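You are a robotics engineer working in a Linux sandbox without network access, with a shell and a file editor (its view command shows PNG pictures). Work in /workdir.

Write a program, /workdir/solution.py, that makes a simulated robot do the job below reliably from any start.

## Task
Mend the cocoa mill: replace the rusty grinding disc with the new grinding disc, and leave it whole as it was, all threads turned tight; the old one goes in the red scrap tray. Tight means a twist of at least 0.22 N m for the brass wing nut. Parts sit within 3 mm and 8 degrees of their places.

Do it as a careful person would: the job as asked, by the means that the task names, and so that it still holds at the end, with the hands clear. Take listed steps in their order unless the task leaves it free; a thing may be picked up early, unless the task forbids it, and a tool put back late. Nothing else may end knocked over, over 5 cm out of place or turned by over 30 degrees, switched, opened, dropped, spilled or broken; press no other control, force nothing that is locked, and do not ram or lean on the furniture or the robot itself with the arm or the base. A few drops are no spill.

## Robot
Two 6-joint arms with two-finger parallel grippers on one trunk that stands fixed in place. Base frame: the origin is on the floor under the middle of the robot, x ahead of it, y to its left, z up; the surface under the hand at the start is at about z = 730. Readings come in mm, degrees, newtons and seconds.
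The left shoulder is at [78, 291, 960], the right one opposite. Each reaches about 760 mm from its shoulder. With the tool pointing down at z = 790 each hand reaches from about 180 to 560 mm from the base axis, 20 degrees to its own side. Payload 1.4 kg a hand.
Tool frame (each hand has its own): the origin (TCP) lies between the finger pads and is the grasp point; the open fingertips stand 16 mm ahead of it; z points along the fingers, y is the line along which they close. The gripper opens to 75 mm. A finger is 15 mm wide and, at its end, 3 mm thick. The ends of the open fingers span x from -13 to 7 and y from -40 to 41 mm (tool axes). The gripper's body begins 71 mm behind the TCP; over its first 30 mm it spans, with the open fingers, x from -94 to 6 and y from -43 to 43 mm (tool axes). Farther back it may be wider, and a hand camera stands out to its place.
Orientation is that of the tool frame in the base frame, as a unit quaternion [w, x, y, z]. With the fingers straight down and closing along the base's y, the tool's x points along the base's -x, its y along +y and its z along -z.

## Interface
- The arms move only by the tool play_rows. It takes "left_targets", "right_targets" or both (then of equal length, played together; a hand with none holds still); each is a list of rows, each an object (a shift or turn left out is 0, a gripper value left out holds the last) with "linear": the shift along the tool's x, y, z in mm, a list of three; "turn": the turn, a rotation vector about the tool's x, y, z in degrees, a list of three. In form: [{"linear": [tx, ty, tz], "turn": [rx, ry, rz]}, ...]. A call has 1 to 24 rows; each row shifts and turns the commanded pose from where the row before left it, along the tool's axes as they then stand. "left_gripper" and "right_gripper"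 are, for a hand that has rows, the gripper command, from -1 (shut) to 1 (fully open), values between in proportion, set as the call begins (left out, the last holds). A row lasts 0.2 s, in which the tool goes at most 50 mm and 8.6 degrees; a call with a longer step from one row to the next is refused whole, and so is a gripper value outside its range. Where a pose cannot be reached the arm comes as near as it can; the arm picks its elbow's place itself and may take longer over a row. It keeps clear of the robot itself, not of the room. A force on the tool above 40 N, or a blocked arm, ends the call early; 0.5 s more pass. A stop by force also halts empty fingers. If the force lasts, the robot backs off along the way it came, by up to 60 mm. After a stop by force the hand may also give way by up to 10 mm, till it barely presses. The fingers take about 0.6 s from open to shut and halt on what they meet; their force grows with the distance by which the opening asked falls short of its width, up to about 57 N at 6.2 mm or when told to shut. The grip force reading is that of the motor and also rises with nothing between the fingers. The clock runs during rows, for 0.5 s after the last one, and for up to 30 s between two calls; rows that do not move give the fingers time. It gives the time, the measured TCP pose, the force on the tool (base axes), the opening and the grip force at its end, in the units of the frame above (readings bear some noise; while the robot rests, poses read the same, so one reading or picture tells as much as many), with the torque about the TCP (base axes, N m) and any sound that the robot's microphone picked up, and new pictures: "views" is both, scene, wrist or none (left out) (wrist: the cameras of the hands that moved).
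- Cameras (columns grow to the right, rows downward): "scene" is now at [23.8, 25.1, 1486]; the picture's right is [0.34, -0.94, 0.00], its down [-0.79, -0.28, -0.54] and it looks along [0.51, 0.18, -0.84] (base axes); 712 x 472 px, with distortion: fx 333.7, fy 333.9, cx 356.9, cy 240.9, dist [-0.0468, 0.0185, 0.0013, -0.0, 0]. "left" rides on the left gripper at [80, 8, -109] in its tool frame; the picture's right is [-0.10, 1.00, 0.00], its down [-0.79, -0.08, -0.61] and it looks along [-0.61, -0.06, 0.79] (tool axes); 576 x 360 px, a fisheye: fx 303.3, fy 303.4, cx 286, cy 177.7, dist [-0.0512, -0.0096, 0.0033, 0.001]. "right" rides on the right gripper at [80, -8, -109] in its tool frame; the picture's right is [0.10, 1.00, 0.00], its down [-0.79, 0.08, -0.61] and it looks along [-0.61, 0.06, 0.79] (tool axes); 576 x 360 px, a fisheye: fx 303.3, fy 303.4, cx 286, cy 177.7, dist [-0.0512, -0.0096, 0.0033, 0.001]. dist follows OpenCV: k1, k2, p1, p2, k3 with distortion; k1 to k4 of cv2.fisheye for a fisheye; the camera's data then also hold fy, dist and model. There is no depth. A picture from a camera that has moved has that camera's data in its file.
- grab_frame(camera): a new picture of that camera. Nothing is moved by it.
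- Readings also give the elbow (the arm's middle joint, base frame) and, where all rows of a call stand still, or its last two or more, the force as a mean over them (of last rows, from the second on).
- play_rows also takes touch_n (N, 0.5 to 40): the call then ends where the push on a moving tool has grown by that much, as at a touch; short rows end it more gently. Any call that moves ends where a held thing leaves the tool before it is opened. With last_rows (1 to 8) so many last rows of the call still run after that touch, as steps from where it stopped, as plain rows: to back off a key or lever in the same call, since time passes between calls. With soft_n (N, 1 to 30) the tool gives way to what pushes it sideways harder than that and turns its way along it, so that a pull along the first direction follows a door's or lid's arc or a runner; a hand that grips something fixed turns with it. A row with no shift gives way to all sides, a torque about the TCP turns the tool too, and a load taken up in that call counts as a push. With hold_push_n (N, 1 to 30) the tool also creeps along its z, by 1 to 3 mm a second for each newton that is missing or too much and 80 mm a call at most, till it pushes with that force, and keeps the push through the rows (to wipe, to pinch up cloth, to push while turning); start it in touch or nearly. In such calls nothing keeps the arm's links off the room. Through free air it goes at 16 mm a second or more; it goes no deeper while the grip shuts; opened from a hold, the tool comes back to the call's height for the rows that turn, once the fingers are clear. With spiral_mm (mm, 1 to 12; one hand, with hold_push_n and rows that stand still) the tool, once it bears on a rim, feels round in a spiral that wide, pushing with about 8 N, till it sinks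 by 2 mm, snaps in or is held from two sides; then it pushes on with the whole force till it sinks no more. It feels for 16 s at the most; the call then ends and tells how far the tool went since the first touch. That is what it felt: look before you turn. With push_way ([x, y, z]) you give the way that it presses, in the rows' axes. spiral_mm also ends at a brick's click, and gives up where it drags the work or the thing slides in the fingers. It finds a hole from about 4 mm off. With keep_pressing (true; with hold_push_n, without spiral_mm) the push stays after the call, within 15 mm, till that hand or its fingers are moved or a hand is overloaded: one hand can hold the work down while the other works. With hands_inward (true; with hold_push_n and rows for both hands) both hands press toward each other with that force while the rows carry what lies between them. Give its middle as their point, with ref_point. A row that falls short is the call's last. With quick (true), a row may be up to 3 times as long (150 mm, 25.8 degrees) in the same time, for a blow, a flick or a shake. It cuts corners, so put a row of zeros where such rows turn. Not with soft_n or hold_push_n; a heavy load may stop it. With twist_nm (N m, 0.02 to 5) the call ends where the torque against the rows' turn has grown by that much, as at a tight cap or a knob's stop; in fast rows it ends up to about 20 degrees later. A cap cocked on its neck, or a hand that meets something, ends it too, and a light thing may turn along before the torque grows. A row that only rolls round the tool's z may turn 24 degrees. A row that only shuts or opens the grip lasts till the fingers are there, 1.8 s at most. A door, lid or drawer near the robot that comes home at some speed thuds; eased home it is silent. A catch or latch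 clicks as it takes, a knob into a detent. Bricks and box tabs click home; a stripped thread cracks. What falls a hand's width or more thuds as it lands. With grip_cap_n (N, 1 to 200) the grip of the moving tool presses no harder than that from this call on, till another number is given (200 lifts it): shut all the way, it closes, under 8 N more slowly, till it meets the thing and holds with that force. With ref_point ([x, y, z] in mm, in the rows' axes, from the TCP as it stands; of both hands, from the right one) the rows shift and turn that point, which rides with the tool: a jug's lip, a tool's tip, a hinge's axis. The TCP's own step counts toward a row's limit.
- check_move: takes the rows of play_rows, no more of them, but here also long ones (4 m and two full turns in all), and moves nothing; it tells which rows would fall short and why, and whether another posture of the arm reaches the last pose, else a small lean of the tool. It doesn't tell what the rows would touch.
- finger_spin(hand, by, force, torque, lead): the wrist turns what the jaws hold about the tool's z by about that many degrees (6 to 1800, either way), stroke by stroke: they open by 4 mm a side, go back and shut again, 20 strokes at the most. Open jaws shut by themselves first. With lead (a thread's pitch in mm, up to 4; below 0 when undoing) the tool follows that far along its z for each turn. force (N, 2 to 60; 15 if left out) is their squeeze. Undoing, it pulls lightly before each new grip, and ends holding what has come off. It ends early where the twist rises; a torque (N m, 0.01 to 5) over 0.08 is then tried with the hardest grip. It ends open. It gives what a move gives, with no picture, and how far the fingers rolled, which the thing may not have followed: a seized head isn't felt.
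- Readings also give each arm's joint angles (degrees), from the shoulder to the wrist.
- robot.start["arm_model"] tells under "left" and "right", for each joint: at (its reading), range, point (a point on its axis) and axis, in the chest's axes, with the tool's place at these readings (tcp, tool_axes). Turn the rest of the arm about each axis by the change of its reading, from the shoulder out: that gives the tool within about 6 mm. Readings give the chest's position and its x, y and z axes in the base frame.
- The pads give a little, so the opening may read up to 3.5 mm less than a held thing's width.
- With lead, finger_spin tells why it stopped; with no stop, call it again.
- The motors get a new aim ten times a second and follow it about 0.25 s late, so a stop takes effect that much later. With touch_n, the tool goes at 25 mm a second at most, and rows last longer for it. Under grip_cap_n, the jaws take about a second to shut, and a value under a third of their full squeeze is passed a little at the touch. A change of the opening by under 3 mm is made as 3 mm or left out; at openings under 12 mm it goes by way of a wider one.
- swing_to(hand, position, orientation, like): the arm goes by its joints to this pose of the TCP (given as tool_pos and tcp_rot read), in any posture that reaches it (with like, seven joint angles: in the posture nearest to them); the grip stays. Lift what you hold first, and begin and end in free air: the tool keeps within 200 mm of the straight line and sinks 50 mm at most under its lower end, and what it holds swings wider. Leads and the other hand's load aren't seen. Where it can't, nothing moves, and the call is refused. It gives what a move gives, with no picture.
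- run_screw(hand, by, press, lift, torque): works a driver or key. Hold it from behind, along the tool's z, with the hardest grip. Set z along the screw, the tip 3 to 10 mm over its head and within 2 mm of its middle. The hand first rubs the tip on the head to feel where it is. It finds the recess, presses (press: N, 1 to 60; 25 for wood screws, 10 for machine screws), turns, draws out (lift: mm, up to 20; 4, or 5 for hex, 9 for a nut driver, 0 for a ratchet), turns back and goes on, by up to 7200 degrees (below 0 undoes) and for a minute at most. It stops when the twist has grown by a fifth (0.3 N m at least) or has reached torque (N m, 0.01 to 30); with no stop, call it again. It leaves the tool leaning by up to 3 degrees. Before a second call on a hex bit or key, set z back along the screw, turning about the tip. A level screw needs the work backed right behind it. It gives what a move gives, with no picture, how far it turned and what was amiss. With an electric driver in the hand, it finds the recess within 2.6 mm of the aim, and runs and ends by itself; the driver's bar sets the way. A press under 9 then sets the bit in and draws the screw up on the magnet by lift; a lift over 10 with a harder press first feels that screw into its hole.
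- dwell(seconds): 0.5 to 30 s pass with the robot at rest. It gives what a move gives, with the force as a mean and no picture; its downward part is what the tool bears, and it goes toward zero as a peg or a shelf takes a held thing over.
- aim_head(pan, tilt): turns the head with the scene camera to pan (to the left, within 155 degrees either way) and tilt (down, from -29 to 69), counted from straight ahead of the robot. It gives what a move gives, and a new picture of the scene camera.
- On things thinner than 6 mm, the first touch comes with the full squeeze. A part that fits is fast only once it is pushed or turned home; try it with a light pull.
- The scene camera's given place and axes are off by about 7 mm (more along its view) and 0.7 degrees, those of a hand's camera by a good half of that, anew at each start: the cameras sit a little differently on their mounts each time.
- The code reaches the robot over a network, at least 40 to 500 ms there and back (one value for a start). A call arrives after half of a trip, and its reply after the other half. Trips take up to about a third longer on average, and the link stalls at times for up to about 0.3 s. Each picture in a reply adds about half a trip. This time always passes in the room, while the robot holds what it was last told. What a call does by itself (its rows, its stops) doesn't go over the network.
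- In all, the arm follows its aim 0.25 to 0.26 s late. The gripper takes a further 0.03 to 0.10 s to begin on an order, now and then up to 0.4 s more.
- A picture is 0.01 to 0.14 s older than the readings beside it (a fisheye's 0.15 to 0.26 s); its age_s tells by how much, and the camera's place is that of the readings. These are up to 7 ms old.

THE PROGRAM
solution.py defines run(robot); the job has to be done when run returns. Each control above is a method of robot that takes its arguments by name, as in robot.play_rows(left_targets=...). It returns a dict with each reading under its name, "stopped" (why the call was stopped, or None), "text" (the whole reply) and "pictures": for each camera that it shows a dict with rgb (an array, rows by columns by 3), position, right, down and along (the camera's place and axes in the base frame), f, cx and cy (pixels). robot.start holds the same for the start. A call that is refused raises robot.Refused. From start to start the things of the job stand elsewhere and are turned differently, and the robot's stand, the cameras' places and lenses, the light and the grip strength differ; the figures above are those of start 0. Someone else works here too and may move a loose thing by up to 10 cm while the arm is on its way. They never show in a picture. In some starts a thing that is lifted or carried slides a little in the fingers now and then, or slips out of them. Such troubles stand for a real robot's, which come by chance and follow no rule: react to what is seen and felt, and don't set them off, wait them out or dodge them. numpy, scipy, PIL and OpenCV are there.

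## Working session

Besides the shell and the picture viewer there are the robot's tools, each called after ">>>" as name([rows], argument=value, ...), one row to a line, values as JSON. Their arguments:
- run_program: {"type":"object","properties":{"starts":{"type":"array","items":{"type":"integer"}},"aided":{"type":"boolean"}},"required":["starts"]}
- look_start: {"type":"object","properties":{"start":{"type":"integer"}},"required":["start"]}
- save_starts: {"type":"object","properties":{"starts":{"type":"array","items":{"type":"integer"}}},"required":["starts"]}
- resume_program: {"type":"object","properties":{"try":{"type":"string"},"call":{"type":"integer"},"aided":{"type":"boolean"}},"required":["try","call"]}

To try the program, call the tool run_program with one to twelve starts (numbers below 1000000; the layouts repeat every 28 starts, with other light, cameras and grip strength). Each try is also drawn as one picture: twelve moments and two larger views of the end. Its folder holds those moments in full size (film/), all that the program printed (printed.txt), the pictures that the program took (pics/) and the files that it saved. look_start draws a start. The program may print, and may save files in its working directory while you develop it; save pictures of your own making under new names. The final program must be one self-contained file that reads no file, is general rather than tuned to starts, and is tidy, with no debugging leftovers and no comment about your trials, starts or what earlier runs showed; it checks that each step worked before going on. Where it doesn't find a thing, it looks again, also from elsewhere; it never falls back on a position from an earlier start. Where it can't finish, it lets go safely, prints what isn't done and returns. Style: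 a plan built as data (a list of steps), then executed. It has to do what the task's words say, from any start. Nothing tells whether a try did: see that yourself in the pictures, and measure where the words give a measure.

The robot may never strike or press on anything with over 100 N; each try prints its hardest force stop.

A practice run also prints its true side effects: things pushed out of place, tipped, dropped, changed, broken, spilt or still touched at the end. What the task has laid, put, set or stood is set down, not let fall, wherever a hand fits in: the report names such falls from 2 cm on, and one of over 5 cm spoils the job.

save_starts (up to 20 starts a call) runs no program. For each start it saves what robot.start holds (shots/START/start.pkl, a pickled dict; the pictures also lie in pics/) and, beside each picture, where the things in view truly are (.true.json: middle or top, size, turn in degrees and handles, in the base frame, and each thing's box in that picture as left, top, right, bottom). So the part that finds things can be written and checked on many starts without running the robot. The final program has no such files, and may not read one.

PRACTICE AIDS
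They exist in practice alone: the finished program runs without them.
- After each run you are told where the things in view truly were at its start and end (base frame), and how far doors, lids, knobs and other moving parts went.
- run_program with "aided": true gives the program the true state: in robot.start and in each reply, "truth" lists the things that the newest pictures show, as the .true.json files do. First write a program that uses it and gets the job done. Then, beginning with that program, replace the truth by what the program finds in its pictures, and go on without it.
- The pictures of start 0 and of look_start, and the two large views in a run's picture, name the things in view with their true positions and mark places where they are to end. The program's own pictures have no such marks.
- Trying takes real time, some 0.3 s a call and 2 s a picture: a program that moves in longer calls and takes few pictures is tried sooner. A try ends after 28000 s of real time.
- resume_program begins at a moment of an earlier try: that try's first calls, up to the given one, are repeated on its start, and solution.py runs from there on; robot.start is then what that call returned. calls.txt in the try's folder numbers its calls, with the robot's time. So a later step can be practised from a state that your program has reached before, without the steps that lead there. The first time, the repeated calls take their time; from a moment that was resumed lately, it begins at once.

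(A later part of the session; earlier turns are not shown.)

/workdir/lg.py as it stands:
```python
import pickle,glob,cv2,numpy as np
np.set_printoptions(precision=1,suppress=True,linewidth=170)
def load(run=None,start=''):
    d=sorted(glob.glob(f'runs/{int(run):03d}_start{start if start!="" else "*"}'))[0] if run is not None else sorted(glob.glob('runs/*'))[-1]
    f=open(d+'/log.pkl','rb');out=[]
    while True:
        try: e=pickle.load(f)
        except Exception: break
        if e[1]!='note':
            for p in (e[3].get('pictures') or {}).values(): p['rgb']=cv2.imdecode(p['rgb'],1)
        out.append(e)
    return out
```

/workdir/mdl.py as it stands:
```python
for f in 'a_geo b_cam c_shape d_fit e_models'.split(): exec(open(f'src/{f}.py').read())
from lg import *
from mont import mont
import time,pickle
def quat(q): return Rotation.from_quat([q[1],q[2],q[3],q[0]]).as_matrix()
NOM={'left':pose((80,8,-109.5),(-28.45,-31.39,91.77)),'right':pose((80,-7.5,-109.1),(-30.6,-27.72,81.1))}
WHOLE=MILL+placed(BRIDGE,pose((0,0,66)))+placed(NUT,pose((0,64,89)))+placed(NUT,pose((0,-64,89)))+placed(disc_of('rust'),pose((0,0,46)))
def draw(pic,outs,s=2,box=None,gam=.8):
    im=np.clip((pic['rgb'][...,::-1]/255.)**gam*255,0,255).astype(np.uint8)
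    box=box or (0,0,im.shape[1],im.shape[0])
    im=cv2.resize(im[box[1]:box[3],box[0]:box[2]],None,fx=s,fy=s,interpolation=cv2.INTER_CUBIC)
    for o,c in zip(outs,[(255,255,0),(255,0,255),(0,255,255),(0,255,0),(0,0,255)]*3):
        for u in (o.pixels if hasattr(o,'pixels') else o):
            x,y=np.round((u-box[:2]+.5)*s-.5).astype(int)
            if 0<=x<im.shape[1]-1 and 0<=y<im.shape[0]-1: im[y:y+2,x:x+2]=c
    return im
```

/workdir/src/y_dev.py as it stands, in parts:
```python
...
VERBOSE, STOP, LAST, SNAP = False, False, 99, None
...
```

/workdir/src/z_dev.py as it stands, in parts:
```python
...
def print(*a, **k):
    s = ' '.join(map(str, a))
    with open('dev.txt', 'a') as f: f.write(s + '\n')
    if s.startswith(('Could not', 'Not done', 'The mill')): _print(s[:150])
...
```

>>> run_program(starts=[4,5,6,7,8,10,11,14], aided=true)

```text
start 4: the program ran to its end; ended at 773 s after 414 calls; force stops 0; side effects: none; picture: runs/018_start4/film.png
truly, at the start (base frame, mm): new grinding disc middle [589.0, -219.0, 742.0], turned -78.0 degrees; mill bridge middle [440.0, 11.0, 819.0], turned -90.0 degrees; brass wing nut middle [440.0, 75.0, 830.0], turned -90.0 degrees; brass wing nut middle [440.0, -53.0, 830.0], turned -90.0 degrees; rusty grinding disc middle [440.0, 11.0, 788.0], turned -90.0 degrees; red scrap tray top [440.0, 186.0, 734.0], turned -90.0 degrees; quince paste middle [340.0, -219.0, 739.0], turned 174.0 degrees; pink gift box left inner wall middle [370.0, -296.0, 731.0], turned to 0.0 degrees (shut 90.0, open 0.0); pink gift box left wall top middle [370.0, -324.0, 731.0], turned to 0.0 degrees (shut 90.0, open 0.0); amaranth bar middle [480.0, -229.0, 739.0], turned -173.0 degrees; pink gift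 box left front ear middle [292.0, -357.0, 731.0], turned to -0.0 degrees (shut 90.0, open 0.0); pink gift box left outer wall middle [370.0, -352.0, 731.0], turned to -0.0 degrees (shut 90.0, open 0.0); red scrap tray middle [440.0, 186.0, 741.0], turned -90.0 degrees; pink gift box left back ear middle [448.0, -357.0, 731.0], turned to 0.0 degrees (shut 90.0, open 0.0); pink gift box front wall middle [291.0, -464.0, 731.0], turned to 0.0 degrees (shut 90.0, open 0.0); pink gift box left lid wing middle [530.0, -367.0, 731.0], turned to 0.0 degrees (shut 90.0, open 0.0)
truly, at the end (base frame, mm): new grinding disc middle [589.0, -219.0, 742.0], turned -78.0 degrees; mill bridge middle [330.0, -124.0, 753.0], turned 169.0 degrees; brass wing nut middle [327.0, 29.0, 741.0], turned -90.0 degrees; brass wing nut middle [312.0, -46.0, 741.0], turned 135.0 degrees; rusty grinding disc middle [441.0, 184.0, 746.0], turned -73.0 degrees; red scrap tray top [440.0, 186.0, 734.0], turned -90.0 degrees; pink gift box left front ear middle [292.0, -357.0, 731.0], turned to -0.0 degrees (shut 90.0, open 0.0); pink gift box front wall middle [291.0, -464.0, 731.0], turned to 0.0 degrees (shut 90.0, open 0.0); pink gift box left outer wall middle [370.0, -352.0, 731.0], turned to -0.0 degrees (shut 90.0, open 0.0); pink gift box middle [370.0, -464.0, 731.0], turned -90.0 degrees; pink gift box left wall top middle [370.0, -324.0, 731.0], turned to 0.0 degrees (shut 90.0, open 0.0); pink gift box left inner wall middle [370.0, -296.0, 731.0], turned to 0.0 degrees (shut 90.0, open 0.0); pink gift box right front ear middle [292.0, -571.0, 731.0], turned to -0.0 degrees (shut 90.0, open 0.0); quince paste middle [340.0, -219.0, 739.0], turned 174.0 degrees; pink gift box left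 back ear middle [448.0, -357.0, 731.0], turned to 0.0 degrees (shut 90.0, open 0.0); pink gift box back wall middle [450.0, -464.0, 731.0], turned to -0.0 degrees (shut 90.0, open 0.0)
truly, parts that move: pink gift box left inner wall turns from 90 (shut) to 0 (open) degrees: 0 at the start, 0 to 0 on the way, 0 at the end; pink gift box left wall top turns from 90 (shut) to 0 (open) degrees: 0 at the start, 0 to 0 on the way, 0 at the end; pink gift box left front ear turns from 90 (shut) to 0 (open) degrees: -0 at the start, -0 to -0 on the way, -0 at the end; pink gift box left outer wall turns from 90 (shut) to 0 (open) degrees: -0 at the start, -0 to -0 on the way, -0 at the end; pink gift box left back ear turns from 90 (shut) to 0 (open) degrees: 0 at the start, 0 to 0 on the way, 0 at the end; pink gift box front wall turns from 90 (shut) to 0 (open) degrees: 0 at the start, 0 to 0 on the way, 0 at the end; pink gift box left lid wing turns from 90 (shut) to 0 (open) degrees: 0 at the start, 0 to 0 on the way, 0 at the end; pink gift box right front ear turns from 90 (shut) to 0 (open) degrees: -0 at the start, -0 to -0 on the way, -0 at the end
Could not put the new disc on the spindle: a pose is out of reach
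Could not put the new disc on the spindle: a pose is out of reach
Could not put the new disc on the spindle: a pose is out of reach
Could not put the new disc on the spindle: a pose is out of reach
Could not put the new disc on the spindle: a pose is out of reach
Could not put the new disc on the spindle: a pose is out of reach
Not done: put the new disc on the spindle; put the bridge back; screw on the first wing nut; screw on the second wing nut; check that the first wing n

start 5: the program ran to its end; ended at 1013 s after 449 calls; force stops 0; side effects: none; picture: runs/018_start5/film.png
truly, at the start (base frame, mm): new grinding disc middle [574.0, -252.0, 742.0], turned 30.0 degrees; mill bridge middle [440.0, -139.0, 819.0], turned -90.0 degrees; brass wing nut middle [440.0, -75.0, 830.0], turned -90.0 degrees; brass wing nut middle [440.0, -203.0, 830.0], turned -90.0 degrees; rusty grinding disc middle [440.0, -139.0, 788.0], turned -90.0 degrees; red scrap tray top [440.0, 36.0, 734.0], turned -90.0 degrees; quince paste middle [340.0, -369.0, 739.0], turned 174.0 degrees; red scrap tray middle [440.0, 36.0, 741.0], turned -90.0 degrees; amaranth bar middle [480.0, -379.0, 739.0], turned -173.0 degrees; pink gift box left inner wall middle [370.0, -446.0, 731.0], turned to 0.0 degrees (shut 90.0, open 0.0); pink gift box left wall top middle [370.0, -474.0, 731.0], turned to 0.0 degrees (shut 90.0, open 0.0); pink gift box left outer wall middle [370.0, -502.0, 731.0], turned to -0.0 degrees (shut 90.0, open 0.0); pink gift box left front ear middle [292.0, -507.0, 731.0], turned to -0.0 degrees (shut 90.0, open 0.0); pink gift box left back ear middle [448.0, -507.0, 731.0], turned to 0.0 degrees (shut 90.0, open 0.0); pink gift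 box left lid wing middle [530.0, -517.0, 731.0], turned to 0.0 degrees (shut 90.0, open 0.0); pink gift box middle [370.0, -614.0, 731.0], turned -90.0 degrees
truly, at the end (base frame, mm): new grinding disc middle [542.0, -223.0, 750.0], turned 57.0 degrees; mill bridge middle [396.0, -290.0, 753.0], turned -4.0 degrees; brass wing nut middle [328.0, -137.0, 741.0], turned -61.0 degrees; brass wing nut middle [325.0, -65.0, 741.0], turned -49.0 degrees; rusty grinding disc middle [443.0, 38.0, 746.0], turned -71.0 degrees; red scrap tray top [440.0, 36.0, 734.0], turned -90.0 degrees; quince paste middle [340.0, -369.0, 739.0], turned 174.0 degrees; pink gift box left front ear middle [292.0, -507.0, 731.0], turned to -0.0 degrees (shut 90.0, open 0.0); pink gift box left inner wall middle [370.0, -446.0, 731.0], turned to 0.0 degrees (shut 90.0, open 0.0); pink gift box left wall top middle [370.0, -474.0, 731.0], turned to 0.0 degrees (shut 90.0, open 0.0); pink gift box left outer wall middle [370.0, -502.0, 731.0], turned to -0.0 degrees (shut 90.0, open 0.0); amaranth bar middle [480.0, -379.0, 739.0], turned -173.0 degrees; pink gift box front wall middle [291.0, -614.0, 731.0], turned to 0.0 degrees (shut 90.0, open 0.0); pink gift box left back ear middle [448.0, -507.0, 731.0], turned to 0.0 degrees (shut 90.0, open 0.0); pink gift box middle [370.0, -614.0, 731.0], turned -90.0 degrees; pink gift box back wall middle [449.0, -614.0, 731.0], turned to -0.0 degrees (shut 90.0, open 0.0)
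truly, parts that move: pink gift box left inner wall turns from 90 (shut) to 0 (open) degrees: 0 at the start, 0 to 0 on the way, 0 at the end; pink gift box left wall top turns from 90 (shut) to 0 (open) degrees: 0 at the start, 0 to 0 on the way, 0 at the end; pink gift box left outer wall turns from 90 (shut) to 0 (open) degrees: -0 at the start, -0 to -0 on the way, -0 at the end; pink gift box left front ear turns from 90 (shut) to 0 (open) degrees: -0 at the start, -0 to -0 on the way, -0 at the end; pink gift box left back ear turns from 90 (shut) to 0 (open) degrees: 0 at the start, 0 to 0 on the way, 0 at the end; pink gift box left lid wing turns from 90 (shut) to 0 (open) degrees: 0 at the start, 0 to 0 on the way, 0 at the end; pink gift box front wall turns from 90 (shut) to 0 (open) degrees: 0 at the start, 0 to 0 on the way, 0 at the end; pink gift box back wall turns from 90 (shut) to 0 (open) degrees: -0 at the start, -0 to -0 on the way, -0 at the end
Could not put the new disc on the spindle: stopped in row 9 (right hand): the held thing left the tool; the commanded pose is now the measured one
Could not put the new disc on the spindle: the new disc is not to be seen where it was
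Could not put the new disc on the spindle: the new disc is not to be seen where it was
Could not put the new disc on the spindle: the new disc is not to be seen where it was
Could not put the new disc on the spindle: the new disc is not to be seen where it was
Could not put the new disc on the spindle: the new disc is not to be seen where it was
Not done: put the new disc on the spindle; put the bridge back; screw on the first wing nut; screw on the second wing nut; check that the first wing n

start 6: the program ran to its end; ended at 1005 s after 441 calls; force stops 0; side effects: none; picture: runs/018_start6/film.png
truly, at the start (base frame, mm): new grinding disc middle [535.0, -271.0, 742.0], turned -9.0 degrees; mill bridge middle [390.0, -39.0, 819.0], turned -90.0 degrees; brass wing nut middle [390.0, 25.0, 830.0], turned -90.0 degrees; brass wing nut middle [390.0, -103.0, 830.0], turned -90.0 degrees; rusty grinding disc middle [390.0, -39.0, 788.0], turned -90.0 degrees; red scrap tray top [390.0, 136.0, 734.0], turned -90.0 degrees; quince paste middle [290.0, -269.0, 739.0], turned 174.0 degrees; red scrap tray middle [390.0, 136.0, 741.0], turned -90.0 degrees; amaranth bar middle [430.0, -279.0, 739.0], turned -173.0 degrees; pink gift box left inner wall middle [320.0, -346.0, 731.0], turned to 0.0 degrees (shut 90.0, open 0.0); pink gift box left wall top middle [320.0, -374.0, 731.0], turned to 0.0 degrees (shut 90.0, open 0.0); pink gift box left outer wall middle [320.0, -402.0, 731.0], turned to -0.0 degrees (shut 90.0, open 0.0); pink gift box left front ear middle [242.0, -407.0, 731.0], turned to -0.0 degrees (shut 90.0, open 0.0); pink gift box left back ear middle [398.0, -407.0, 731.0], turned to 0.0 degrees (shut 90.0, open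 0.0); pink gift box left lid wing middle [480.0, -417.0, 731.0], turned to 0.0 degrees (shut 90.0, open 0.0); pink gift box middle [320.0, -514.0, 731.0], turned -90.0 degrees
truly, at the end (base frame, mm): new grinding disc middle [535.0, -271.0, 742.0], turned -9.0 degrees; mill bridge middle [413.0, -195.0, 753.0], turned 9.0 degrees; brass wing nut middle [267.0, -16.0, 741.0], turned -143.0 degrees; brass wing nut middle [264.0, -93.0, 741.0], turned -46.0 degrees; rusty grinding disc middle [392.0, 134.0, 746.0], turned -73.0 degrees; red scrap tray top [390.0, 136.0, 734.0], turned -90.0 degrees; pink gift box left front ear middle [242.0, -407.0, 731.0], turned to -0.0 degrees (shut 90.0, open 0.0); pink gift box left outer wall middle [320.0, -402.0, 731.0], turned to -0.0 degrees (shut 90.0, open 0.0); pink gift box left wall top middle [320.0, -374.0, 731.0], turned to 0.0 degrees (shut 90.0, open 0.0); pink gift box left inner wall middle [320.0, -346.0, 731.0], turned to 0.0 degrees (shut 90.0, open 0.0); quince paste middle [290.0, -269.0, 739.0], turned 174.0 degrees; pink gift box front wall middle [241.0, -514.0, 731.0], turned to 0.0 degrees (shut 90.0, open 0.0); pink gift box middle [320.0, -514.0, 731.0], turned -90.0 degrees; pink gift box left back ear middle [398.0, -407.0, 731.0], turned to 0.0 degrees (shut 90.0, open 0.0); pink gift box back wall middle [399.0, -514.0, 731.0], turned to -0.0 degrees (shut 90.0, open 0.0); amaranth bar middle [430.0, -279.0, 739.0], turned -173.0 degrees
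truly, parts that move: pink gift box left inner wall turns from 90 (shut) to 0 (open) degrees: 0 at the start, 0 to 0 on the way, 0 at the end; pink gift box left wall top turns from 90 (shut) to 0 (open) degrees: 0 at the start, 0 to 0 on the way, 0 at the end; pink gift box left outer wall turns from 90 (shut) to 0 (open) degrees: -0 at the start, -0 to -0 on the way, -0 at the end; pink gift box left front ear turns from 90 (shut) to 0 (open) degrees: -0 at the start, -0 to -0 on the way, -0 at the end; pink gift box left back ear turns from 90 (shut) to 0 (open) degrees: 0 at the start, 0 to 0 on the way, 0 at the end; pink gift box left lid wing turns from 90 (shut) to 0 (open) degrees: 0 at the start, 0 to 0 on the way, 0 at the end; pink gift box front wall turns from 90 (shut) to 0 (open) degrees: 0 at the start, 0 to 0 on the way, 0 at the end; pink gift box back wall turns from 90 (shut) to 0 (open) degrees: -0 at the start, -0 to -0 on the way, -0 at the end
Could not put the new disc on the spindle: a pose is out of reach
Could not put the new disc on the spindle: a pose is out of reach
Could not put the new disc on the spindle: a pose is out of reach
Could not put the new disc on the spindle: a pose is out of reach
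Could not put the new disc on the spindle: a pose is out of reach
Could not put the new disc on the spindle: a pose is out of reach
Not done: put the new disc on the spindle; put the bridge back; screw on the first wing nut; screw on the second wing nut; check that the first wing n

start 7: the program ran to its end; ended at 1809 s after 890 calls; force stops 0; side effects: none; picture: runs/018_start7/film.png
truly, at the start (base frame, mm): new grinding disc middle [494.0, -281.0, 742.0], turned -7.0 degrees; mill bridge middle [440.0, -139.0, 819.0], turned -90.0 degrees; brass wing nut middle [440.0, -75.0, 830.0], turned -90.0 degrees; brass wing nut middle [440.0, -203.0, 830.0], turned -90.0 degrees; rusty grinding disc middle [440.0, -139.0, 788.0], turned -90.0 degrees; red scrap tray top [440.0, 36.0, 734.0], turned -90.0 degrees; quince paste middle [340.0, -369.0, 739.0], turned 174.0 degrees; red scrap tray middle [440.0, 36.0, 741.0], turned -90.0 degrees; pink gift box left inner wall middle [370.0, -446.0, 731.0], turned to 0.0 degrees (shut 90.0, open 0.0); amaranth bar middle [480.0, -379.0, 739.0], turned -173.0 degrees; pink gift box left wall top middle [370.0, -474.0, 731.0], turned to 0.0 degrees (shut 90.0, open 0.0); pink gift box left front ear middle [292.0, -507.0, 731.0], turned to -0.0 degrees (shut 90.0, open 0.0); pink gift box left outer wall middle [370.0, -502.0, 731.0], turned to -0.0 degrees (shut 90.0, open 0.0); pink gift box left back ear middle [448.0, -507.0, 731.0], turned to 0.0 degrees (shut 90.0, open 0.0); pink gift box left lid wing middle [530.0, -517.0, 731.0], turned to 0.0 degrees (shut 90.0, open 0.0); pink gift box front wall middle [291.0, -614.0, 731.0], turned to 0.0 degrees (shut 90.0, open 0.0)
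truly, at the end (base frame, mm): new grinding disc middle [440.0, -139.0, 788.0], turned 4.0 degrees; mill bridge middle [440.0, -138.0, 819.0], turned -90.0 degrees; brass wing nut middle [440.0, -75.0, 830.0], turned -100.0 degrees; brass wing nut middle [440.0, -203.0, 830.0], turned 57.0 degrees; rusty grinding disc middle [440.0, 35.0, 746.0], turned -73.0 degrees; red scrap tray top [440.0, 36.0, 734.0], turned -90.0 degrees; quince paste middle [340.0, -369.0, 739.0], turned 174.0 degrees; pink gift box left front ear middle [292.0, -507.0, 731.0], turned to -0.0 degrees (shut 90.0, open 0.0); pink gift box left inner wall middle [370.0, -446.0, 731.0], turned to 0.0 degrees (shut 90.0, open 0.0); pink gift box left wall top middle [370.0, -474.0, 731.0], turned to 0.0 degrees (shut 90.0, open 0.0); pink gift box left outer wall middle [370.0, -502.0, 731.0], turned to -0.0 degrees (shut 90.0, open 0.0); amaranth bar middle [480.0, -379.0, 739.0], turned -173.0 degrees; pink gift box left back ear middle [448.0, -507.0, 731.0], turned to 0.0 degrees (shut 90.0, open 0.0); pink gift box front wall middle [291.0, -614.0, 731.0], turned to 0.0 degrees (shut 90.0, open 0.0); pink gift box middle [370.0, -614.0, 731.0], turned -90.0 degrees; pink gift box back wall middle [449.0, -614.0, 731.0], turned to -0.0 degrees (shut 90.0, open 0.0)
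truly, parts that move: pink gift box left inner wall turns from 90 (shut) to 0 (open) degrees: 0 at the start, 0 to 0 on the way, 0 at the end; pink gift box left wall top turns from 90 (shut) to 0 (open) degrees: 0 at the start, 0 to 0 on the way, 0 at the end; pink gift box left front ear turns from 90 (shut) to 0 (open) degrees: -0 at the start, -0 to -0 on the way, -0 at the end; pink gift box left outer wall turns from 90 (shut) to 0 (open) degrees: -0 at the start, -0 to -0 on the way, -0 at the end; pink gift box left back ear turns from 90 (shut) to 0 (open) degrees: 0 at the start, 0 to 0 on the way, 0 at the end; pink gift box left lid wing turns from 90 (shut) to 0 (open) degrees: 0 at the start, 0 to 0 on the way, 0 at the end; pink gift box front wall turns from 90 (shut) to 0 (open) degrees: 0 at the start, 0 to 0 on the way, 0 at the end; pink gift box back wall turns from 90 (shut) to 0 (open) degrees: -0 at the start, -0 to -0 on the way, -0 at the end
Could not screw on the second wing nut: the second wing nut has been moved
The mill is mended.

start 8: the program ran to its end; ended at 1292 s after 701 calls; force stops 0; side effects: none; picture: runs/018_start8/film.png
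truly, at the start (base frame, mm): new grinding disc middle [508.0, -231.0, 742.0], turned -14.0 degrees; mill bridge middle [390.0, -89.0, 819.0], turned -90.0 degrees; brass wing nut middle [390.0, -25.0, 830.0], turned -90.0 degrees; brass wing nut middle [390.0, -153.0, 830.0], turned -90.0 degrees; rusty grinding disc middle [390.0, -89.0, 788.0], turned -90.0 degrees; red scrap tray top [390.0, 86.0, 734.0], turned -90.0 degrees; red scrap tray middle [390.0, 86.0, 741.0], turned -90.0 degrees; quince paste middle [290.0, -319.0, 739.0], turned 174.0 degrees; amaranth bar middle [430.0, -329.0, 739.0], turned -173.0 degrees; pink gift box left inner wall middle [320.0, -396.0, 731.0], turned to 0.0 degrees (shut 90.0, open 0.0); pink gift box left wall top middle [320.0, -424.0, 731.0], turned to 0.0 degrees (shut 90.0, open 0.0); pink gift box left outer wall middle [320.0, -452.0, 731.0], turned to -0.0 degrees (shut 90.0, open 0.0); pink gift box left front ear middle [242.0, -457.0, 731.0], turned to -0.0 degrees (shut 90.0, open 0.0); pink gift box left back ear middle [398.0, -457.0, 731.0], turned to 0.0 degrees (shut 90.0, open 0.0); pink gift box left lid wing middle [480.0, -467.0, 731.0], turned to 0.0 degrees (shut 90.0, open 0.0)
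truly, at the end (base frame, mm): new grinding disc middle [390.0, -89.0, 788.0], turned 4.0 degrees; mill bridge middle [304.0, -188.0, 741.0], turned -67.0 degrees; brass wing nut middle [277.0, -50.0, 741.0], turned 139.0 degrees; brass wing nut middle [268.0, 19.0, 741.0], turned -33.0 degrees; rusty grinding disc middle [392.0, 91.0, 746.0], turned -74.0 degrees; red scrap tray top [390.0, 86.0, 734.0], turned -90.0 degrees; quince paste middle [290.0, -319.0, 739.0], turned 174.0 degrees; pink gift box left front ear middle [242.0, -457.0, 731.0], turned to -0.0 degrees (shut 90.0, open 0.0); pink gift box left inner wall middle [320.0, -396.0, 731.0], turned to 0.0 degrees (shut 90.0, open 0.0); pink gift box left wall top middle [320.0, -424.0, 731.0], turned to 0.0 degrees (shut 90.0, open 0.0); pink gift box left outer wall middle [320.0, -452.0, 731.0], turned to -0.0 degrees (shut 90.0, open 0.0); pink gift box left back ear middle [398.0, -457.0, 731.0], turned to 0.0 degrees (shut 90.0, open 0.0); pink gift box front wall middle [241.0, -564.0, 731.0], turned to 0.0 degrees (shut 90.0, open 0.0); amaranth bar middle [430.0, -329.0, 739.0], turned -173.0 degrees; pink gift box middle [320.0, -564.0, 731.0], turned -90.0 degrees; pink gift box back wall middle [399.0, -564.0, 731.0], turned to -0.0 degrees (shut 90.0, open 0.0)
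truly, parts that move: pink gift box left inner wall turns from 90 (shut) to 0 (open) degrees: 0 at the start, 0 to 0 on the way, 0 at the end; pink gift box left wall top turns from 90 (shut) to 0 (open) degrees: 0 at the start, 0 to 0 on the way, 0 at the end; pink gift box left outer wall turns from 90 (shut) to 0 (open) degrees: -0 at the start, -0 to -0 on the way, -0 at the end; pink gift box left front ear turns from 90 (shut) to 0 (open) degrees: -0 at the start, -0 to -0 on the way, -0 at the end; pink gift box left back ear turns from 90 (shut) to 0 (open) degrees: 0 at the start, 0 to 0 on the way, 0 at the end; pink gift box left lid wing turns from 90 (shut) to 0 (open) degrees: 0 at the start, 0 to 0 on the way, 0 at the end; pink gift box front wall turns from 90 (shut) to 0 (open) degrees: 0 at the start, 0 to 0 on the way, 0 at the end; pink gift box back wall turns from 90 (shut) to 0 (open) degrees: -0 at the start, -0 to -0 on the way, -0 at the end
Could not take off the bridge: stopped in row 12 (right hand): the held thing left the tool; the commanded pose is now the measured one
Could not get ready again: the bridge is not to be seen
Could not get ready again: the bridge is not to be seen
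Could not get ready again: the bridge is not to be seen
Could not put the bridge back: the bridge is not to be seen where it was
Could not get ready again: the bridge is not to be seen
Could not get ready again: the bridge is not to be seen
Could not get ready again: the bridge is not to be seen
Could not put the bridge back: the bridge is not to be seen where it was
Could not get ready again: the bridge is not to be seen
Could not get ready again: the bridge is not to be seen
Could not get ready again: the bridge is not to be seen
Could not put the bridge back: the bridge is not to be seen where it was
Could not get ready again: the bridge is not to be seen
Could not get ready again: the bridge is not to be seen
Could not get ready again: the bridge is not to be seen
Could not put the bridge back: the bridge is not to be seen where it was
Could not get ready again: the bridge is not to be seen
Could not get ready again: the bridge is not to be seen
Could not get ready again: the bridge is not to be seen
Could not put the bridge back: the bridge is not to be seen where it was
Could not get ready again: the bridge is not to be seen
Could not get ready again: the bridge is not to be seen
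Could not get ready again: the bridge is not to be seen
Could not put the bridge back: the bridge is not to be seen where it was
Could not get ready again: the bridge is not to be seen
Could not get ready again: the bridge is not to be seen
Could not get ready again: the bridge is not to be seen
Not done: put the bridge back; screw on the first wing nut; screw on the second wing nut; check that the first wing nut is still tight; draw back and

start 10: the program ran to its end; ended at 1807 s after 864 calls; force stops 0; side effects: none; picture: runs/018_start10/film.png
truly, at the start (base frame, mm): new grinding disc middle [508.0, -184.0, 742.0], turned 164.0 degrees; mill bridge middle [390.0, -89.0, 819.0], turned -90.0 degrees; brass wing nut middle [390.0, -25.0, 830.0], turned -90.0 degrees; brass wing nut middle [390.0, -153.0, 830.0], turned -90.0 degrees; rusty grinding disc middle [390.0, -89.0, 788.0], turned -90.0 degrees; red scrap tray top [390.0, 86.0, 734.0], turned -90.0 degrees; quince paste middle [290.0, -319.0, 739.0], turned 174.0 degrees; red scrap tray middle [390.0, 86.0, 741.0], turned -90.0 degrees; amaranth bar middle [430.0, -329.0, 739.0], turned -173.0 degrees; pink gift box left inner wall middle [320.0, -396.0, 731.0], turned to 0.0 degrees (shut 90.0, open 0.0); pink gift box left wall top middle [320.0, -424.0, 731.0], turned to 0.0 degrees (shut 90.0, open 0.0); pink gift box left outer wall middle [320.0, -452.0, 731.0], turned to -0.0 degrees (shut 90.0, open 0.0); pink gift box left back ear middle [398.0, -457.0, 731.0], turned to 0.0 degrees (shut 90.0, open 0.0); pink gift box left front ear middle [242.0, -457.0, 731.0], turned to -0.0 degrees (shut 90.0, open 0.0); pink gift box left lid wing middle [480.0,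 -467.0, 731.0], turned to 0.0 degrees (shut 90.0, open 0.0); pink gift box middle [320.0, -564.0, 731.0], turned -90.0 degrees
truly, at the end (base frame, mm): new grinding disc middle [390.0, -89.0, 788.0], turned -177.0 degrees; mill bridge middle [390.0, -90.0, 819.0], turned -90.0 degrees; brass wing nut middle [390.0, -25.0, 830.0], turned 3.0 degrees; brass wing nut middle [390.0, -153.0, 830.0], turned 74.0 degrees; rusty grinding disc middle [392.0, 89.0, 746.0], turned -74.0 degrees; red scrap tray top [390.0, 86.0, 734.0], turned -90.0 degrees; quince paste middle [290.0, -319.0, 739.0], turned 174.0 degrees; pink gift box left inner wall middle [320.0, -396.0, 731.0], turned to 0.0 degrees (shut 90.0, open 0.0); pink gift box left wall top middle [320.0, -424.0, 731.0], turned to 0.0 degrees (shut 90.0, open 0.0); pink gift box left front ear middle [242.0, -457.0, 731.0], turned to -0.0 degrees (shut 90.0, open 0.0); pink gift box left outer wall middle [320.0, -452.0, 731.0], turned to -0.0 degrees (shut 90.0, open 0.0); pink gift box left back ear middle [398.0, -457.0, 731.0], turned to 0.0 degrees (shut 90.0, open 0.0); pink gift box front wall middle [241.0, -564.0, 731.0], turned to 0.0 degrees (shut 90.0, open 0.0); amaranth bar middle [430.0, -329.0, 739.0], turned -173.0 degrees; pink gift box middle [320.0, -564.0, 731.0], turned -90.0 degrees; pink gift box back wall middle [399.0, -564.0, 731.0], turned to -0.0 degrees (shut 90.0, open 0.0)
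truly, parts that move: pink gift box left inner wall turns from 90 (shut) to 0 (open) degrees: 0 at the start, 0 to 0 on the way, 0 at the end; pink gift box left wall top turns from 90 (shut) to 0 (open) degrees: 0 at the start, 0 to 0 on the way, 0 at the end; pink gift box left outer wall turns from 90 (shut) to 0 (open) degrees: -0 at the start, -0 to -0 on the way, -0 at the end; pink gift box left back ear turns from 90 (shut) to 0 (open) degrees: 0 at the start, 0 to 0 on the way, 0 at the end; pink gift box left front ear turns from 90 (shut) to 0 (open) degrees: -0 at the start, -0 to -0 on the way, -0 at the end; pink gift box left lid wing turns from 90 (shut) to 0 (open) degrees: 0 at the start, 0 to 0 on the way, 0 at the end; pink gift box front wall turns from 90 (shut) to 0 (open) degrees: 0 at the start, 0 to 0 on the way, 0 at the end; pink gift box back wall turns from 90 (shut) to 0 (open) degrees: -0 at the start, -0 to -0 on the way, -0 at the end
The mill is mended.

start 11: the program ran to its end; ended at 1971 s after 941 calls; force stops 0; side effects: none; picture: runs/018_start11/film.png
truly, at the start (base frame, mm): new grinding disc middle [593.0, -47.0, 742.0], turned 10.0 degrees; mill bridge middle [440.0, 61.0, 819.0], turned -90.0 degrees; brass wing nut middle [440.0, 125.0, 830.0], turned -90.0 degrees; brass wing nut middle [440.0, -3.0, 830.0], turned -90.0 degrees; rusty grinding disc middle [440.0, 61.0, 788.0], turned -90.0 degrees; red scrap tray top [440.0, 236.0, 734.0], turned -90.0 degrees; quince paste middle [340.0, -169.0, 739.0], turned 174.0 degrees; red scrap tray middle [440.0, 236.0, 741.0], turned -90.0 degrees; pink gift box left inner wall middle [370.0, -246.0, 731.0], turned to 0.0 degrees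 (shut 90.0, open 0.0); pink gift box left wall top middle [370.0, -274.0, 731.0], turned to 0.0 degrees (shut 90.0, open 0.0); pink gift box left front ear middle [292.0, -307.0, 731.0], turned to -0.0 degrees (shut 90.0, open 0.0); amaranth bar middle [480.0, -179.0, 739.0], turned -173.0 degrees; pink gift box left outer wall middle [370.0, -302.0, 731.0], turned to -0.0 degrees (shut 90.0, open 0.0); pink gift box left back ear middle [448.0, -307.0, 731.0], turned to 0.0 degrees (shut 90.0, open 0.0); pink gift box front wall middle [291.0, -414.0, 731.0], turned to 0.0 degrees (shut 90.0, open 0.0); pink gift box middle [370.0, -414.0, 731.0], turned -90.0 degrees
truly, at the end (base frame, mm): new grinding disc middle [440.0, 61.0, 788.0], turned 5.0 degrees; mill bridge middle [440.0, 60.0, 819.0], turned -90.0 degrees; brass wing nut middle [440.0, 125.0, 830.0], turned 18.0 degrees; brass wing nut middle [440.0, -3.0, 830.0], turned -96.0 degrees; rusty grinding disc middle [442.0, 233.0, 746.0], turned -66.0 degrees; red scrap tray top [440.0, 236.0, 734.0], turned -90.0 degrees; pink gift box front wall middle [291.0, -414.0, 731.0], turned to 0.0 degrees (shut 90.0, open 0.0); pink gift box left front ear middle [292.0, -307.0, 731.0], turned to -0.0 degrees (shut 90.0, open 0.0); pink gift box middle [370.0, -414.0, 731.0], turned -90.0 degrees; pink gift box right front ear middle [292.0, -521.0, 731.0], turned to -0.0 degrees (shut 90.0, open 0.0); pink gift box left outer wall middle [370.0, -302.0, 731.0], turned to -0.0 degrees (shut 90.0, open 0.0); pink gift box left wall top middle [370.0, -274.0, 731.0], turned to 0.0 degrees (shut 90.0, open 0.0); pink gift box right outer wall middle [370.0, -526.0, 731.0], turned to -0.0 degrees (shut 90.0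, open 0.0); pink gift box left inner wall middle [370.0, -246.0, 731.0], turned to 0.0 degrees (shut 90.0, open 0.0); pink gift box back wall middle [450.0, -414.0, 731.0], turned to -0.0 degrees (shut 90.0, open 0.0); pink gift box right wall top middle [370.0, -554.0, 731.0], turned to 0.0 degrees (shut 90.0, open 0.0)
truly, parts that move: pink gift box left inner wall turns from 90 (shut) to 0 (open) degrees: 0 at the start, 0 to 0 on the way, 0 at the end; pink gift box left wall top turns from 90 (shut) to 0 (open) degrees: 0 at the start, 0 to 0 on the way, 0 at the end; pink gift box left front ear turns from 90 (shut) to 0 (open) degrees: -0 at the start, -0 to -0 on the way, -0 at the end; pink gift box left outer wall turns from 90 (shut) to 0 (open) degrees: -0 at the start, -0 to -0 on the way, -0 at the end; pink gift box left back ear turns from 90 (shut) to 0 (open) degrees: 0 at the start, 0 to 0 on the way, 0 at the end; pink gift box front wall turns from 90 (shut) to 0 (open) degrees: 0 at the start, 0 to 0 on the way, 0 at the end; pink gift box right front ear turns from 90 (shut) to 0 (open) degrees: -0 at the start, -0 to -0 on the way, -0 at the end; pink gift box right outer wall turns from 90 (shut) to 0 (open) degrees: -0 at the start, -0 to -0 on the way, -0 at the end
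The mill is mended.

start 14: the program ran to its end; ended at 2018 s after 974 calls; force stops 0; side effects: none; picture: runs/018_start14/film.png
truly, at the start (base frame, mm): new grinding disc middle [619.0, -280.0, 742.0], turned -6.0 degrees; mill bridge middle [490.0, -139.0, 819.0], turned -90.0 degrees; brass wing nut middle [490.0, -75.0, 830.0], turned -90.0 degrees; brass wing nut middle [490.0, -203.0, 830.0], turned -90.0 degrees; rusty grinding disc middle [490.0, -139.0, 788.0], turned -90.0 degrees; red scrap tray top [490.0, 36.0, 734.0], turned -90.0 degrees; quince paste middle [390.0, -369.0, 739.0], turned 174.0 degrees; red scrap tray middle [490.0, 36.0, 741.0], turned -90.0 degrees; pink gift box left inner wall middle [420.0, -446.0, 731.0], turned to 0.0 degrees (shut 90.0, open 0.0); amaranth bar middle [530.0, -379.0, 739.0], turned -173.0 degrees; pink gift box left wall top middle [420.0, -474.0, 731.0], turned to 0.0 degrees (shut 90.0, open 0.0); pink gift box left front ear middle [342.0, -507.0, 731.0], turned to -0.0 degrees (shut 90.0, open 0.0); pink gift box left outer wall middle [420.0, -502.0, 731.0], turned to -0.0 degrees (shut 90.0, open 0.0); pink gift box left back ear middle [498.0, -507.0, 731.0], turned to 0.0 degrees (shut 90.0, open 0.0)
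truly, at the end (base frame, mm): new grinding disc middle [490.0, -139.0, 788.0], turned 3.0 degrees; mill bridge middle [489.0, -139.0, 819.0], turned -90.0 degrees; brass wing nut middle [490.0, -75.0, 830.0], turned 54.0 degrees; brass wing nut middle [490.0, -203.0, 830.0], turned 60.0 degrees; rusty grinding disc middle [495.0, 40.0, 746.0], turned -73.0 degrees; red scrap tray top [490.0, 36.0, 734.0], turned -90.0 degrees; quince paste middle [390.0, -369.0, 739.0], turned 174.0 degrees; pink gift box left front ear middle [342.0, -507.0, 731.0], turned to -0.0 degrees (shut 90.0, open 0.0); pink gift box left inner wall middle [420.0, -446.0, 731.0], turned to 0.0 degrees (shut 90.0, open 0.0); pink gift box left wall top middle [420.0, -474.0, 731.0], turned to 0.0 degrees (shut 90.0, open 0.0); pink gift box left outer wall middle [420.0, -502.0, 731.0], turned to -0.0 degrees (shut 90.0, open 0.0); pink gift box front wall middle [341.0, -614.0, 731.0], turned to 0.0 degrees (shut 90.0, open 0.0); pink gift box left back ear middle [498.0, -507.0, 731.0], turned to 0.0 degrees (shut 90.0, open 0.0); pink gift box middle [420.0, -614.0, 731.0], turned -90.0 degrees; amaranth bar middle [530.0, -379.0, 739.0], turned -173.0 degrees; pink gift box back wall middle [499.0, -614.0, 731.0], turned to -0.0 degrees (shut 90.0, open 0.0)
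truly, parts that move: pink gift box left inner wall turns from 90 (shut) to 0 (open) degrees: 0 at the start, 0 to 0 on the way, 0 at the end; pink gift box left wall top turns from 90 (shut) to 0 (open) degrees: 0 at the start, 0 to 0 on the way, 0 at the end; pink gift box left front ear turns from 90 (shut) to 0 (open) degrees: -0 at the start, -0 to -0 on the way, -0 at the end; pink gift box left outer wall turns from 90 (shut) to 0 (open) degrees: -0 at the start, -0 to -0 on the way, -0 at the end; pink gift box left back ear turns from 90 (shut) to 0 (open) degrees: 0 at the start, 0 to 0 on the way, 0 at the end; pink gift box front wall turns from 90 (shut) to 0 (open) degrees: 0 at the start, 0 to 0 on the way, 0 at the end; pink gift box back wall turns from 90 (shut) to 0 (open) degrees: -0 at the start, -0 to -0 on the way, -0 at the end; pink gift box left lid wing turns from 90 (shut) to 0 (open) degrees: 0 at the start, 0 to 0 on the way, 0 at the end
Could not take off the first wing nut: the hand is far from where it should be
The mill is mended.
```

```bash
cd /workdir; for s in 4 5 6 8; do echo "--- $s"; grep -v "pull\|twist" runs/018_start$s/dev.txt | cut -c1-150 | sed -n '4,34p' | grep -v "review"; done
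```

```text
--- 4
  spot new disc 0.94 0.65 [ 591.2 -228.8  732.2]
== step 1 take off the first wing nut call 10
 lowered first wing nut [-1.3  0.2  1.6] [-1.3  0.2  7.6]
== step 2 take off the second wing nut call 159
 lowered second wing nut [-3.1 -0.6 -2. ] [-3.  -0.6  4. ]
== step 3 take off the bridge call 299
 take bridge left swivel 37 lean 10 [442.8   5.4 796. ]
 lowered bridge [-1.3 -1.   4.2] [-1.4 -0.8 10.2]
== step 4 put the rusty disc in the scrap tray call 329
 take rusty disc left swivel 0 lean 10 [442.8   5.4 776. ]
 lowered rusty disc [ 0.7 -0.   5. ] [ 0.6 -0.   7. ]
== step 5 put the new disc on the spindle call 369
 take new disc right swivel 0 lean 17 [ 591.2 -228.8  730. ]
Could not put the new disc on the spindle: a pose is out of reach
   at call 377
 take new disc right swivel 0 lean 17 [ 591.2 -228.8  730. ]
Could not put the new disc on the spindle: a pose is out of reach
   at call 384
 take new disc right swivel 0 lean 17 [ 591.2 -228.8  730. ]
--- 5
  spot new disc 0.93 0.67 [ 581.6 -252.4  730.5]
== step 1 take off the first wing nut call 10
 lowered first wing nut [-0.  -0.   1.6] [-0.   0.   7.6]
== step 2 take off the second wing nut call 153
 lowered second wing nut [-2.8 -2.8  2. ] [-2.8 -2.7  8. ]
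== step 3 take off the bridge call 289
 take bridge right swivel -21 lean 10 [ 444.8 -139.9  796. ]
 lowered bridge [ 0.6 -1.8  1.5] [ 0.6 -1.6  7.5]
== step 4 put the rusty disc in the scrap tray call 319
 take rusty disc right swivel 0 lean 10 [ 444.8 -139.9  776. ]
 lowered rusty disc [3.7 3.8 1.8] [ 3.5  3.6 11.8]
== step 5 put the new disc on the spindle call 355
 take new disc right swivel 0 lean 17 [ 581.6 -252.4  730. ]
  spot new disc 0.74 0.43 [ 581.1 -250.8  730.7]
Could not put the new disc on the spindle: stopped in row 9 (right hand): the held thing left the tool; the commanded pose is now the measured one
   at call 375
  spot new disc 0.84 0.57 [ 555.5 -225.9  731.6]
 take new disc right swivel 0 lean 10 [ 555.5 -225.9  730. ]
  spot new disc 0.74 0.35 [ 554.2 -222.9  730.3]
Could not put the new disc on the spindle: the new disc is not to be seen where it was
   at call 392
--- 6
  spot new disc 0.93 0.66 [ 557.  -262.2  731.2]
== step 1 take off the first wing nut call 10
 lowered first wing nut [-1.   0.7  0.3] [-0.9  0.5  6.3]
== step 2 take off the second wing nut call 175
 lowered second wing nut [-1.6 -1.9 -7.1] [-1.5 -1.8  2.9]
== step 3 take off the bridge call 325
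 take bridge right swivel -38 lean 10 [409.  -30.5 796. ]
 lowered bridge [ 0.7 -0.3 -3.8] [ 0.5 -0.2  6.2]
== step 4 put the rusty disc in the scrap tray call 359
 take rusty disc left swivel 0 lean 10 [409.  -30.5 776. ]
 lowered rusty disc [ 1.8 -1.5  2.8] [ 1.7 -1.5  8.8]
== step 5 put the new disc on the spindle call 396
 take new disc right swivel 0 lean 10 [ 557.  -262.2  730. ]
Could not put the new disc on the spindle: a pose is out of reach
   at call 404
 take new disc right swivel 0 lean 10 [ 557.  -262.2  730. ]
Could not put the new disc on the spindle: a pose is out of reach
   at call 411
 take new disc right swivel 0 lean 10 [ 557.  -262.2  730. ]
--- 8
  spot new disc 0.94 0.70 [ 510.1 -223.2  729. ]
== step 1 take off the first wing nut call 10
 lowered first wing nut [-0.2  0.  -0.7] [-0.2  0.1  5.3]
== step 2 take off the second wing nut call 143
 lowered second wing nut [-2.4  1.4  0.3] [-2.4  1.3  6.3]
== step 3 take off the bridge call 281
 take bridge right swivel -33 lean 10 [390.9 -82.1 796. ]
Could not take off the bridge: stopped in row 12 (right hand): the held thing left the tool; the commanded pose is now the measured one
   at call 301
  spot bridge 0.78 0.39 [ 697.7 -346.3  727.9]
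  spot bridge 0.77 0.39 [ 697.4 -350.6  729. ]
  spot bridge 0.77 0.37 [ 629.3 -414.1  730.8]
  spot bridge 0.78 0.35 [ 694.  -347.8  728.8]
Could not get ready again: the bridge is not to be seen
   at call 316
  spot bridge 0.78 0.38 [ 695.6 -345.3  728. ]
  spot bridge 0.77 0.38 [ 697.3 -350.8  729.2]
  spot bridge 0.77 0.37 [ 629.4 -413.7  730.6]
  spot bridge 0.78 0.37 [ 695.9 -345.1  728.2]
Could not get ready again: the bridge is not to be seen
   at call 326
  spot bridge 0.77 0.37 [ 697.8 -349.5  728.3]
```

```bash
cd /workdir && cat runs/018_start*/dev.txt | grep pull | awk '{print $4}' | sort -n | awk '{printf "%s ", $1}'; echo; grep -A3 "Could not" runs/018_start14/dev.txt runs/018_start7/dev.txt | cut -c1-170; grep -h "bears" runs/018_start*/dev.txt | awk '{printf "%s ", $9}'
```

```text
92.7 92.8 93.1 93.1 93.7 93.8 93.8 94.0 94.1 94.2 94.3 94.3 94.3 94.4 94.5 94.5 94.6 94.6 94.6 94.7 94.7 94.7 94.8 94.9 94.9 94.9 95.0 95.0 95.0 95.0 95.1 95.2 95.3 95.3 95.4 95.4 95.5 95.5 95.5 95.5 95.5 95.6 95.6 95.7 95.7 95.7 95.8 95.8 95.8 95.9 95.9 95.9 96.1 96.1 96.1 96.2 96.2 96.3 96.6 96.6 96.6 96.7 96.7 96.7 96.8 96.9 97.1 97.1 97.2 97.4 97.5 106.5 108.3 108.5 110.4 110.5 110.8 111.2 111.4 112.8 113.6 114.1 115.8 115.9 116.5 117.0 117.9 119.3 
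runs/018_start14/dev.txt:Could not take off the first wing nut: the hand is far from where it should be
runs/018_start14/dev.txt-   at call 75
runs/018_start14/dev.txt-  review scrap tray 0.89
runs/018_start14/dev.txt-  review new disc 0.68
--
runs/018_start7/dev.txt:Could not screw on the second wing nut: the second wing nut has been moved
runs/018_start7/dev.txt-   at call 683
runs/018_start7/dev.txt-  review scrap tray 0.89
runs/018_start7/dev.txt-  review rusty disc 0.75
0.32 0.32 0.33 0.34 0.34 0.40 0.36 0.32 0.37 0.37 0.33 0.34 
```

```bash
cd /workdir && cat mont.py t16.py; cat > t21.py <<'EOF'
import sys
from lg import *
run,start,a,b=map(int,sys.argv[1:5]);names=sys.argv[5:] 
L=load(run,start)
for e in L:
    if a<=e[0]<=b:
        if e[1]=='note':
            print('      note',e[3]['say'],e[3]['jump']);continue
        r=e[3];kw=e[2]
        side='left' if 'left_targets' in kw or kw.get('camera')=='left' or kw.get('hand')=='left' else 'right'
        n=len(kw.get(side+'_targets',[]))
        s='%d %s %s n=%d t=%.1f'%(e[0],e[1][:5],side[0],n,r.get('clock',0))
        if side+'_tool_pos' in r: s+=' %s w%.1f g%.0f F%s'%(np.array(r[side+'_tool_pos']),r[side+'_width'],r[side+'_gripper_force'],np.array(r[side+'_contact_force']))
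        if r.get('stopped'): s+=' STOP '+r['stopped'][:60]
        for t in r.get('truth') or []:
            if any(k in t['name'] for k in names): s+=' | '+str({k:v for k,v in t.items() if k in('middle','turn')})
        print(s)
EOF
python3 t21.py 18 5 362 378 new; python3 t21.py 18 8 292 303 bridge; python3 - <<'EOF'
from lg import *
L=load(18,8)
for e in L:
    if e[0]==301 and e[1]!='note': print(e[3]['text'])
for e in L:
    if e[0]>301 and e[1]!='note' and e[3].get('truth'): print([t for t in e[3]['truth'] if 'bridge' in t['name']]);break
EOF
```

```text
import sys,cv2,numpy as np
def mont(files,out,cols=2,scale=1.0,crop=None):
    ims=[]
    for f in files:
        im=cv2.imread(f) if isinstance(f,str) else f
        if crop: im=im[crop[1]:crop[3],crop[0]:crop[2]]
        im=cv2.resize(im,None,fx=scale,fy=scale,interpolation=cv2.INTER_CUBIC if scale>1 else cv2.INTER_AREA)
        if isinstance(f,str): cv2.putText(im,f.split('/')[-1][:-4],(3,14),0,0.5,(0,255,255),1)
        ims.append(im)
    H=max(i.shape[0] for i in ims);W=max(i.shape[1] for i in ims)
    ims=[np.pad(i,((0,H-i.shape[0]),(0,W-i.shape[1]),(0,0))) for i in ims]
    while len(ims)%cols: ims.append(ims[0]*0)
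    cv2.imwrite(out,np.vstack([np.hstack(ims[i:i+cols]) for i in range(0,len(ims),cols)]))
if __name__=='__main__':
    import argparse
    a=argparse.ArgumentParser();a.add_argument('f',nargs='+');a.add_argument('-o',default='tmp/a.png');a.add_argument('-c',type=int,default=2);a.add_argument('-s',type=float,default=1);a.add_argument('-k',type=int,nargs=4)
    a=a.parse_args();mont(a.f,a.o,a.c,a.s,a.k)
from mdl import *
import sys
L=load(int(sys.argv[1]));calls=[int(a) for a in sys.argv[2:]]
SH={'mill':MILL,'new disc':disc_of('steel'),'rusty disc':disc_of('rust'),'bridge':BRIDGE,'first wing nut':NUT,'second wing nut':NUT,'scrap tray':TRAY}
pics={e[0]:e[3]['pictures'] for e in L if e[1]=='grab_frame'}
ims=[]
for e in L:
    if e[1]=='note' and e[2]=='look' and e[0] in calls:
        k=e[3];p=pics[e[0]][k['side']];lens=Lens(p)
        sc={n:(SH[n],k['world']@T) for n,T in k['poses'].items() if T is not None}
        F=(fingers(k['width']),k['X'])
        outs=[Outline(lens,*sc[n],[F]+[v for m,v in sc.items() if m!=n]) for n in sc]
        im=draw(p,outs,2,(60,0,500,360));cv2.putText(im,'%d %s'%(e[0],k['say']),(3,16),0,.55,(0,255,255),1);ims.append(im)
        print(e[0],k['say'],k['jump'])
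mont(ims,'tmp/a.png',2,1 if len(ims)<=4 else .7)
362 check r n=4 t=0.0 | {}
363 play_ r n=2 t=827.8 [ 256.6 -397.9  959.1] w51.5 g0 F[0.1 0.9 1.4] | {}
364 play_ r n=24 t=833.5 [ 479.9 -297.5  846.9] w51.5 g0 F[-6.6 -0.8 -0.2] | {}
365 play_ r n=13 t=837.0 [ 577.7 -250.3  799.9] w51.5 g0 F[-10.2  -2.1   0.3] | {}
366 grab_ r n=0 t=0.0 | {}
      note 0.57/103 new disc 0.57 [7.7 3.5 1.6]
367 play_ r n=6 t=840.2 [ 569.5 -251.8  769. ] w51.5 g0 F[ 1.2 -0.3  2.6] | {}
368 grab_ r n=0 t=0.0 | {}
      note 0.55/145 new disc 0.48 [-0.1 -0.2  0.9]
369 play_ r n=6 t=843.3 [ 568.9 -251.4  754.1] w51.5 g0 F[ 1.3 -0.3  3.3] | {}
370 grab_ r n=0 t=0.0 | {}
      note 0.56/122 new disc 0.43 [-0.3 -0.1 -0.1]
371 play_ r n=4 t=847.0 [ 570.1 -250.9  754. ] w29.4 g53 F[-0.3  0.5  4.4] | {}
372 play_ r n=8 t=849.4 [ 568.  -251.   773.7] w29.4 g53 F[-0.5 -0.1 -6.9] | {}
373 grab_ r n=0 t=0.0 | {}
      note 0.57/148 held 0.53 [-1.3 -0.7 -1.5]
374 check r n=4 t=0.0 | {}
375 play_ r n=22 t=854.3 [ 519.8 -204.5  863.6] w0.0 g36 F[ 0.9 -0.4 -0.3] STOP stopped in row 9 (right hand): the held thing left the tool; | {}
376 play_ r n=3 t=855.8 [ 519.8 -204.5  863.6] w0.0 g36 F[ 0.9 -0.1  0.3] | {}
377 play_ r n=4 t=857.8 [ 519.7 -204.2  863.6] w51.5 g0 F[-1.5  0.3 -0.4] | {}
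378 play_ r n=24 t=863.5 [ 318.1 -343.1  923.3] w51.5 g0 F[4.  0.4 1.2] | {}
292 grab_ r n=0 t=0.0 | {}
      note 0.64/369 bridge 0.65 [0.3 6.2 0.4]
293 play_ r n=5 t=628.5 [383.5 -86.7 853.6] w45.0 g0 F[-1.1  0.6  2. ] | {}
294 grab_ r n=0 t=0.0 | {}
      note 0.66/417 bridge 0.64 [-1.8  0.9  0.9]
295 play_ r n=6 t=631.2 [386.9 -86.4 841.5] w45.0 g0 F[-1.1  0.1  2.4] | {}
296 grab_ r n=0 t=0.0 | {}
      note 0.66/443 bridge 0.63 [-0.1  0.4 -0. ]
297 play_ r n=4 t=633.8 [387.  -86.7 841.2] w23.0 g50 F[0.2 1.7 4. ] | {}
298 play_ r n=12 t=636.9 [387.2 -88.1 882.7] w23.0 g50 F[ 0.2 -0.7 -5.8] | {}
299 grab_ r n=0 t=0.0 | {}
      note 0.66/438 held 0.66 [-0.6 -0.  -2.2]
300 check r n=2 t=0.0 | {}
301 play_ r n=20 t=641.4 [ 340.6 -176.2  842.7] w0.0 g35 F[-0.4  0.6  2.5] STOP stopped in row 12 (right hand): the held thing left the tool | {}
302 play_ r n=3 t=642.6 [ 340.9 -176.   843. ] w0.0 g34 F[-0.3  0.5 -1.3] | {}
303 play_ r n=4 t=644.5 [ 340.9 -175.8  843. ] w45.3 g0 F[-0.3  0.5 -0.6] | {}
clock: 641.4
left_tool_pos: [255.8, 398.8, 955.3]
left_tcp_rot: [0.086, -0.171, 0.981, 0.015]
left_contact_force: [-0.3, 0.7, 0.6]
left_wrist_torque: [-0.02, 0.02, 0.01]
left_width: 75.0
left_gripper_force: 0.1
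left_joint angles: [-26.3, -11.0, 0.0, 119.3, 61.8, 88.9, -6.4]
left_elbow: [32.9, 286.1, 1218.9]
right_tool_pos: [340.6, -176.2, 842.7]
right_tcp_rot: [0.104, -0.356, 0.928, 0.031]
right_contact_force: [-0.4, 0.6, 2.5]
right_wrist_torque: [-0.05, 0.06, -0.03]
right_width: 0.0
right_gripper_force: 34.9
right_joint angles: [24.8, 13.3, 0.0, 121.5, 33.1, 87.3, -16.9]
right_elbow: [132.9, -265.9, 1217.0]
right joints allow a turn about the tool's z of: [140.0, -100.0]
chest position: [0.1, -0.2, 960.0]
chest axes: [[1.0, 0.0, 0.0], [0.0, 1.0, 0.0], [0.0, 0.0, 1.0]]
head pan, tilt: [0.0, 55.9]
heard: thud
stopped in row 12 (right hand): the held thing left the tool; the commanded pose is now the measured one
[{'name': 'mill bridge', 'centre': [304.0, -188.0, 741.0], 'size': [150.0, 24.0, 46.0], 'yaw': -67.0, 'tilt': 88, 'foot_top_z': [729.0, 754.0]}]
```

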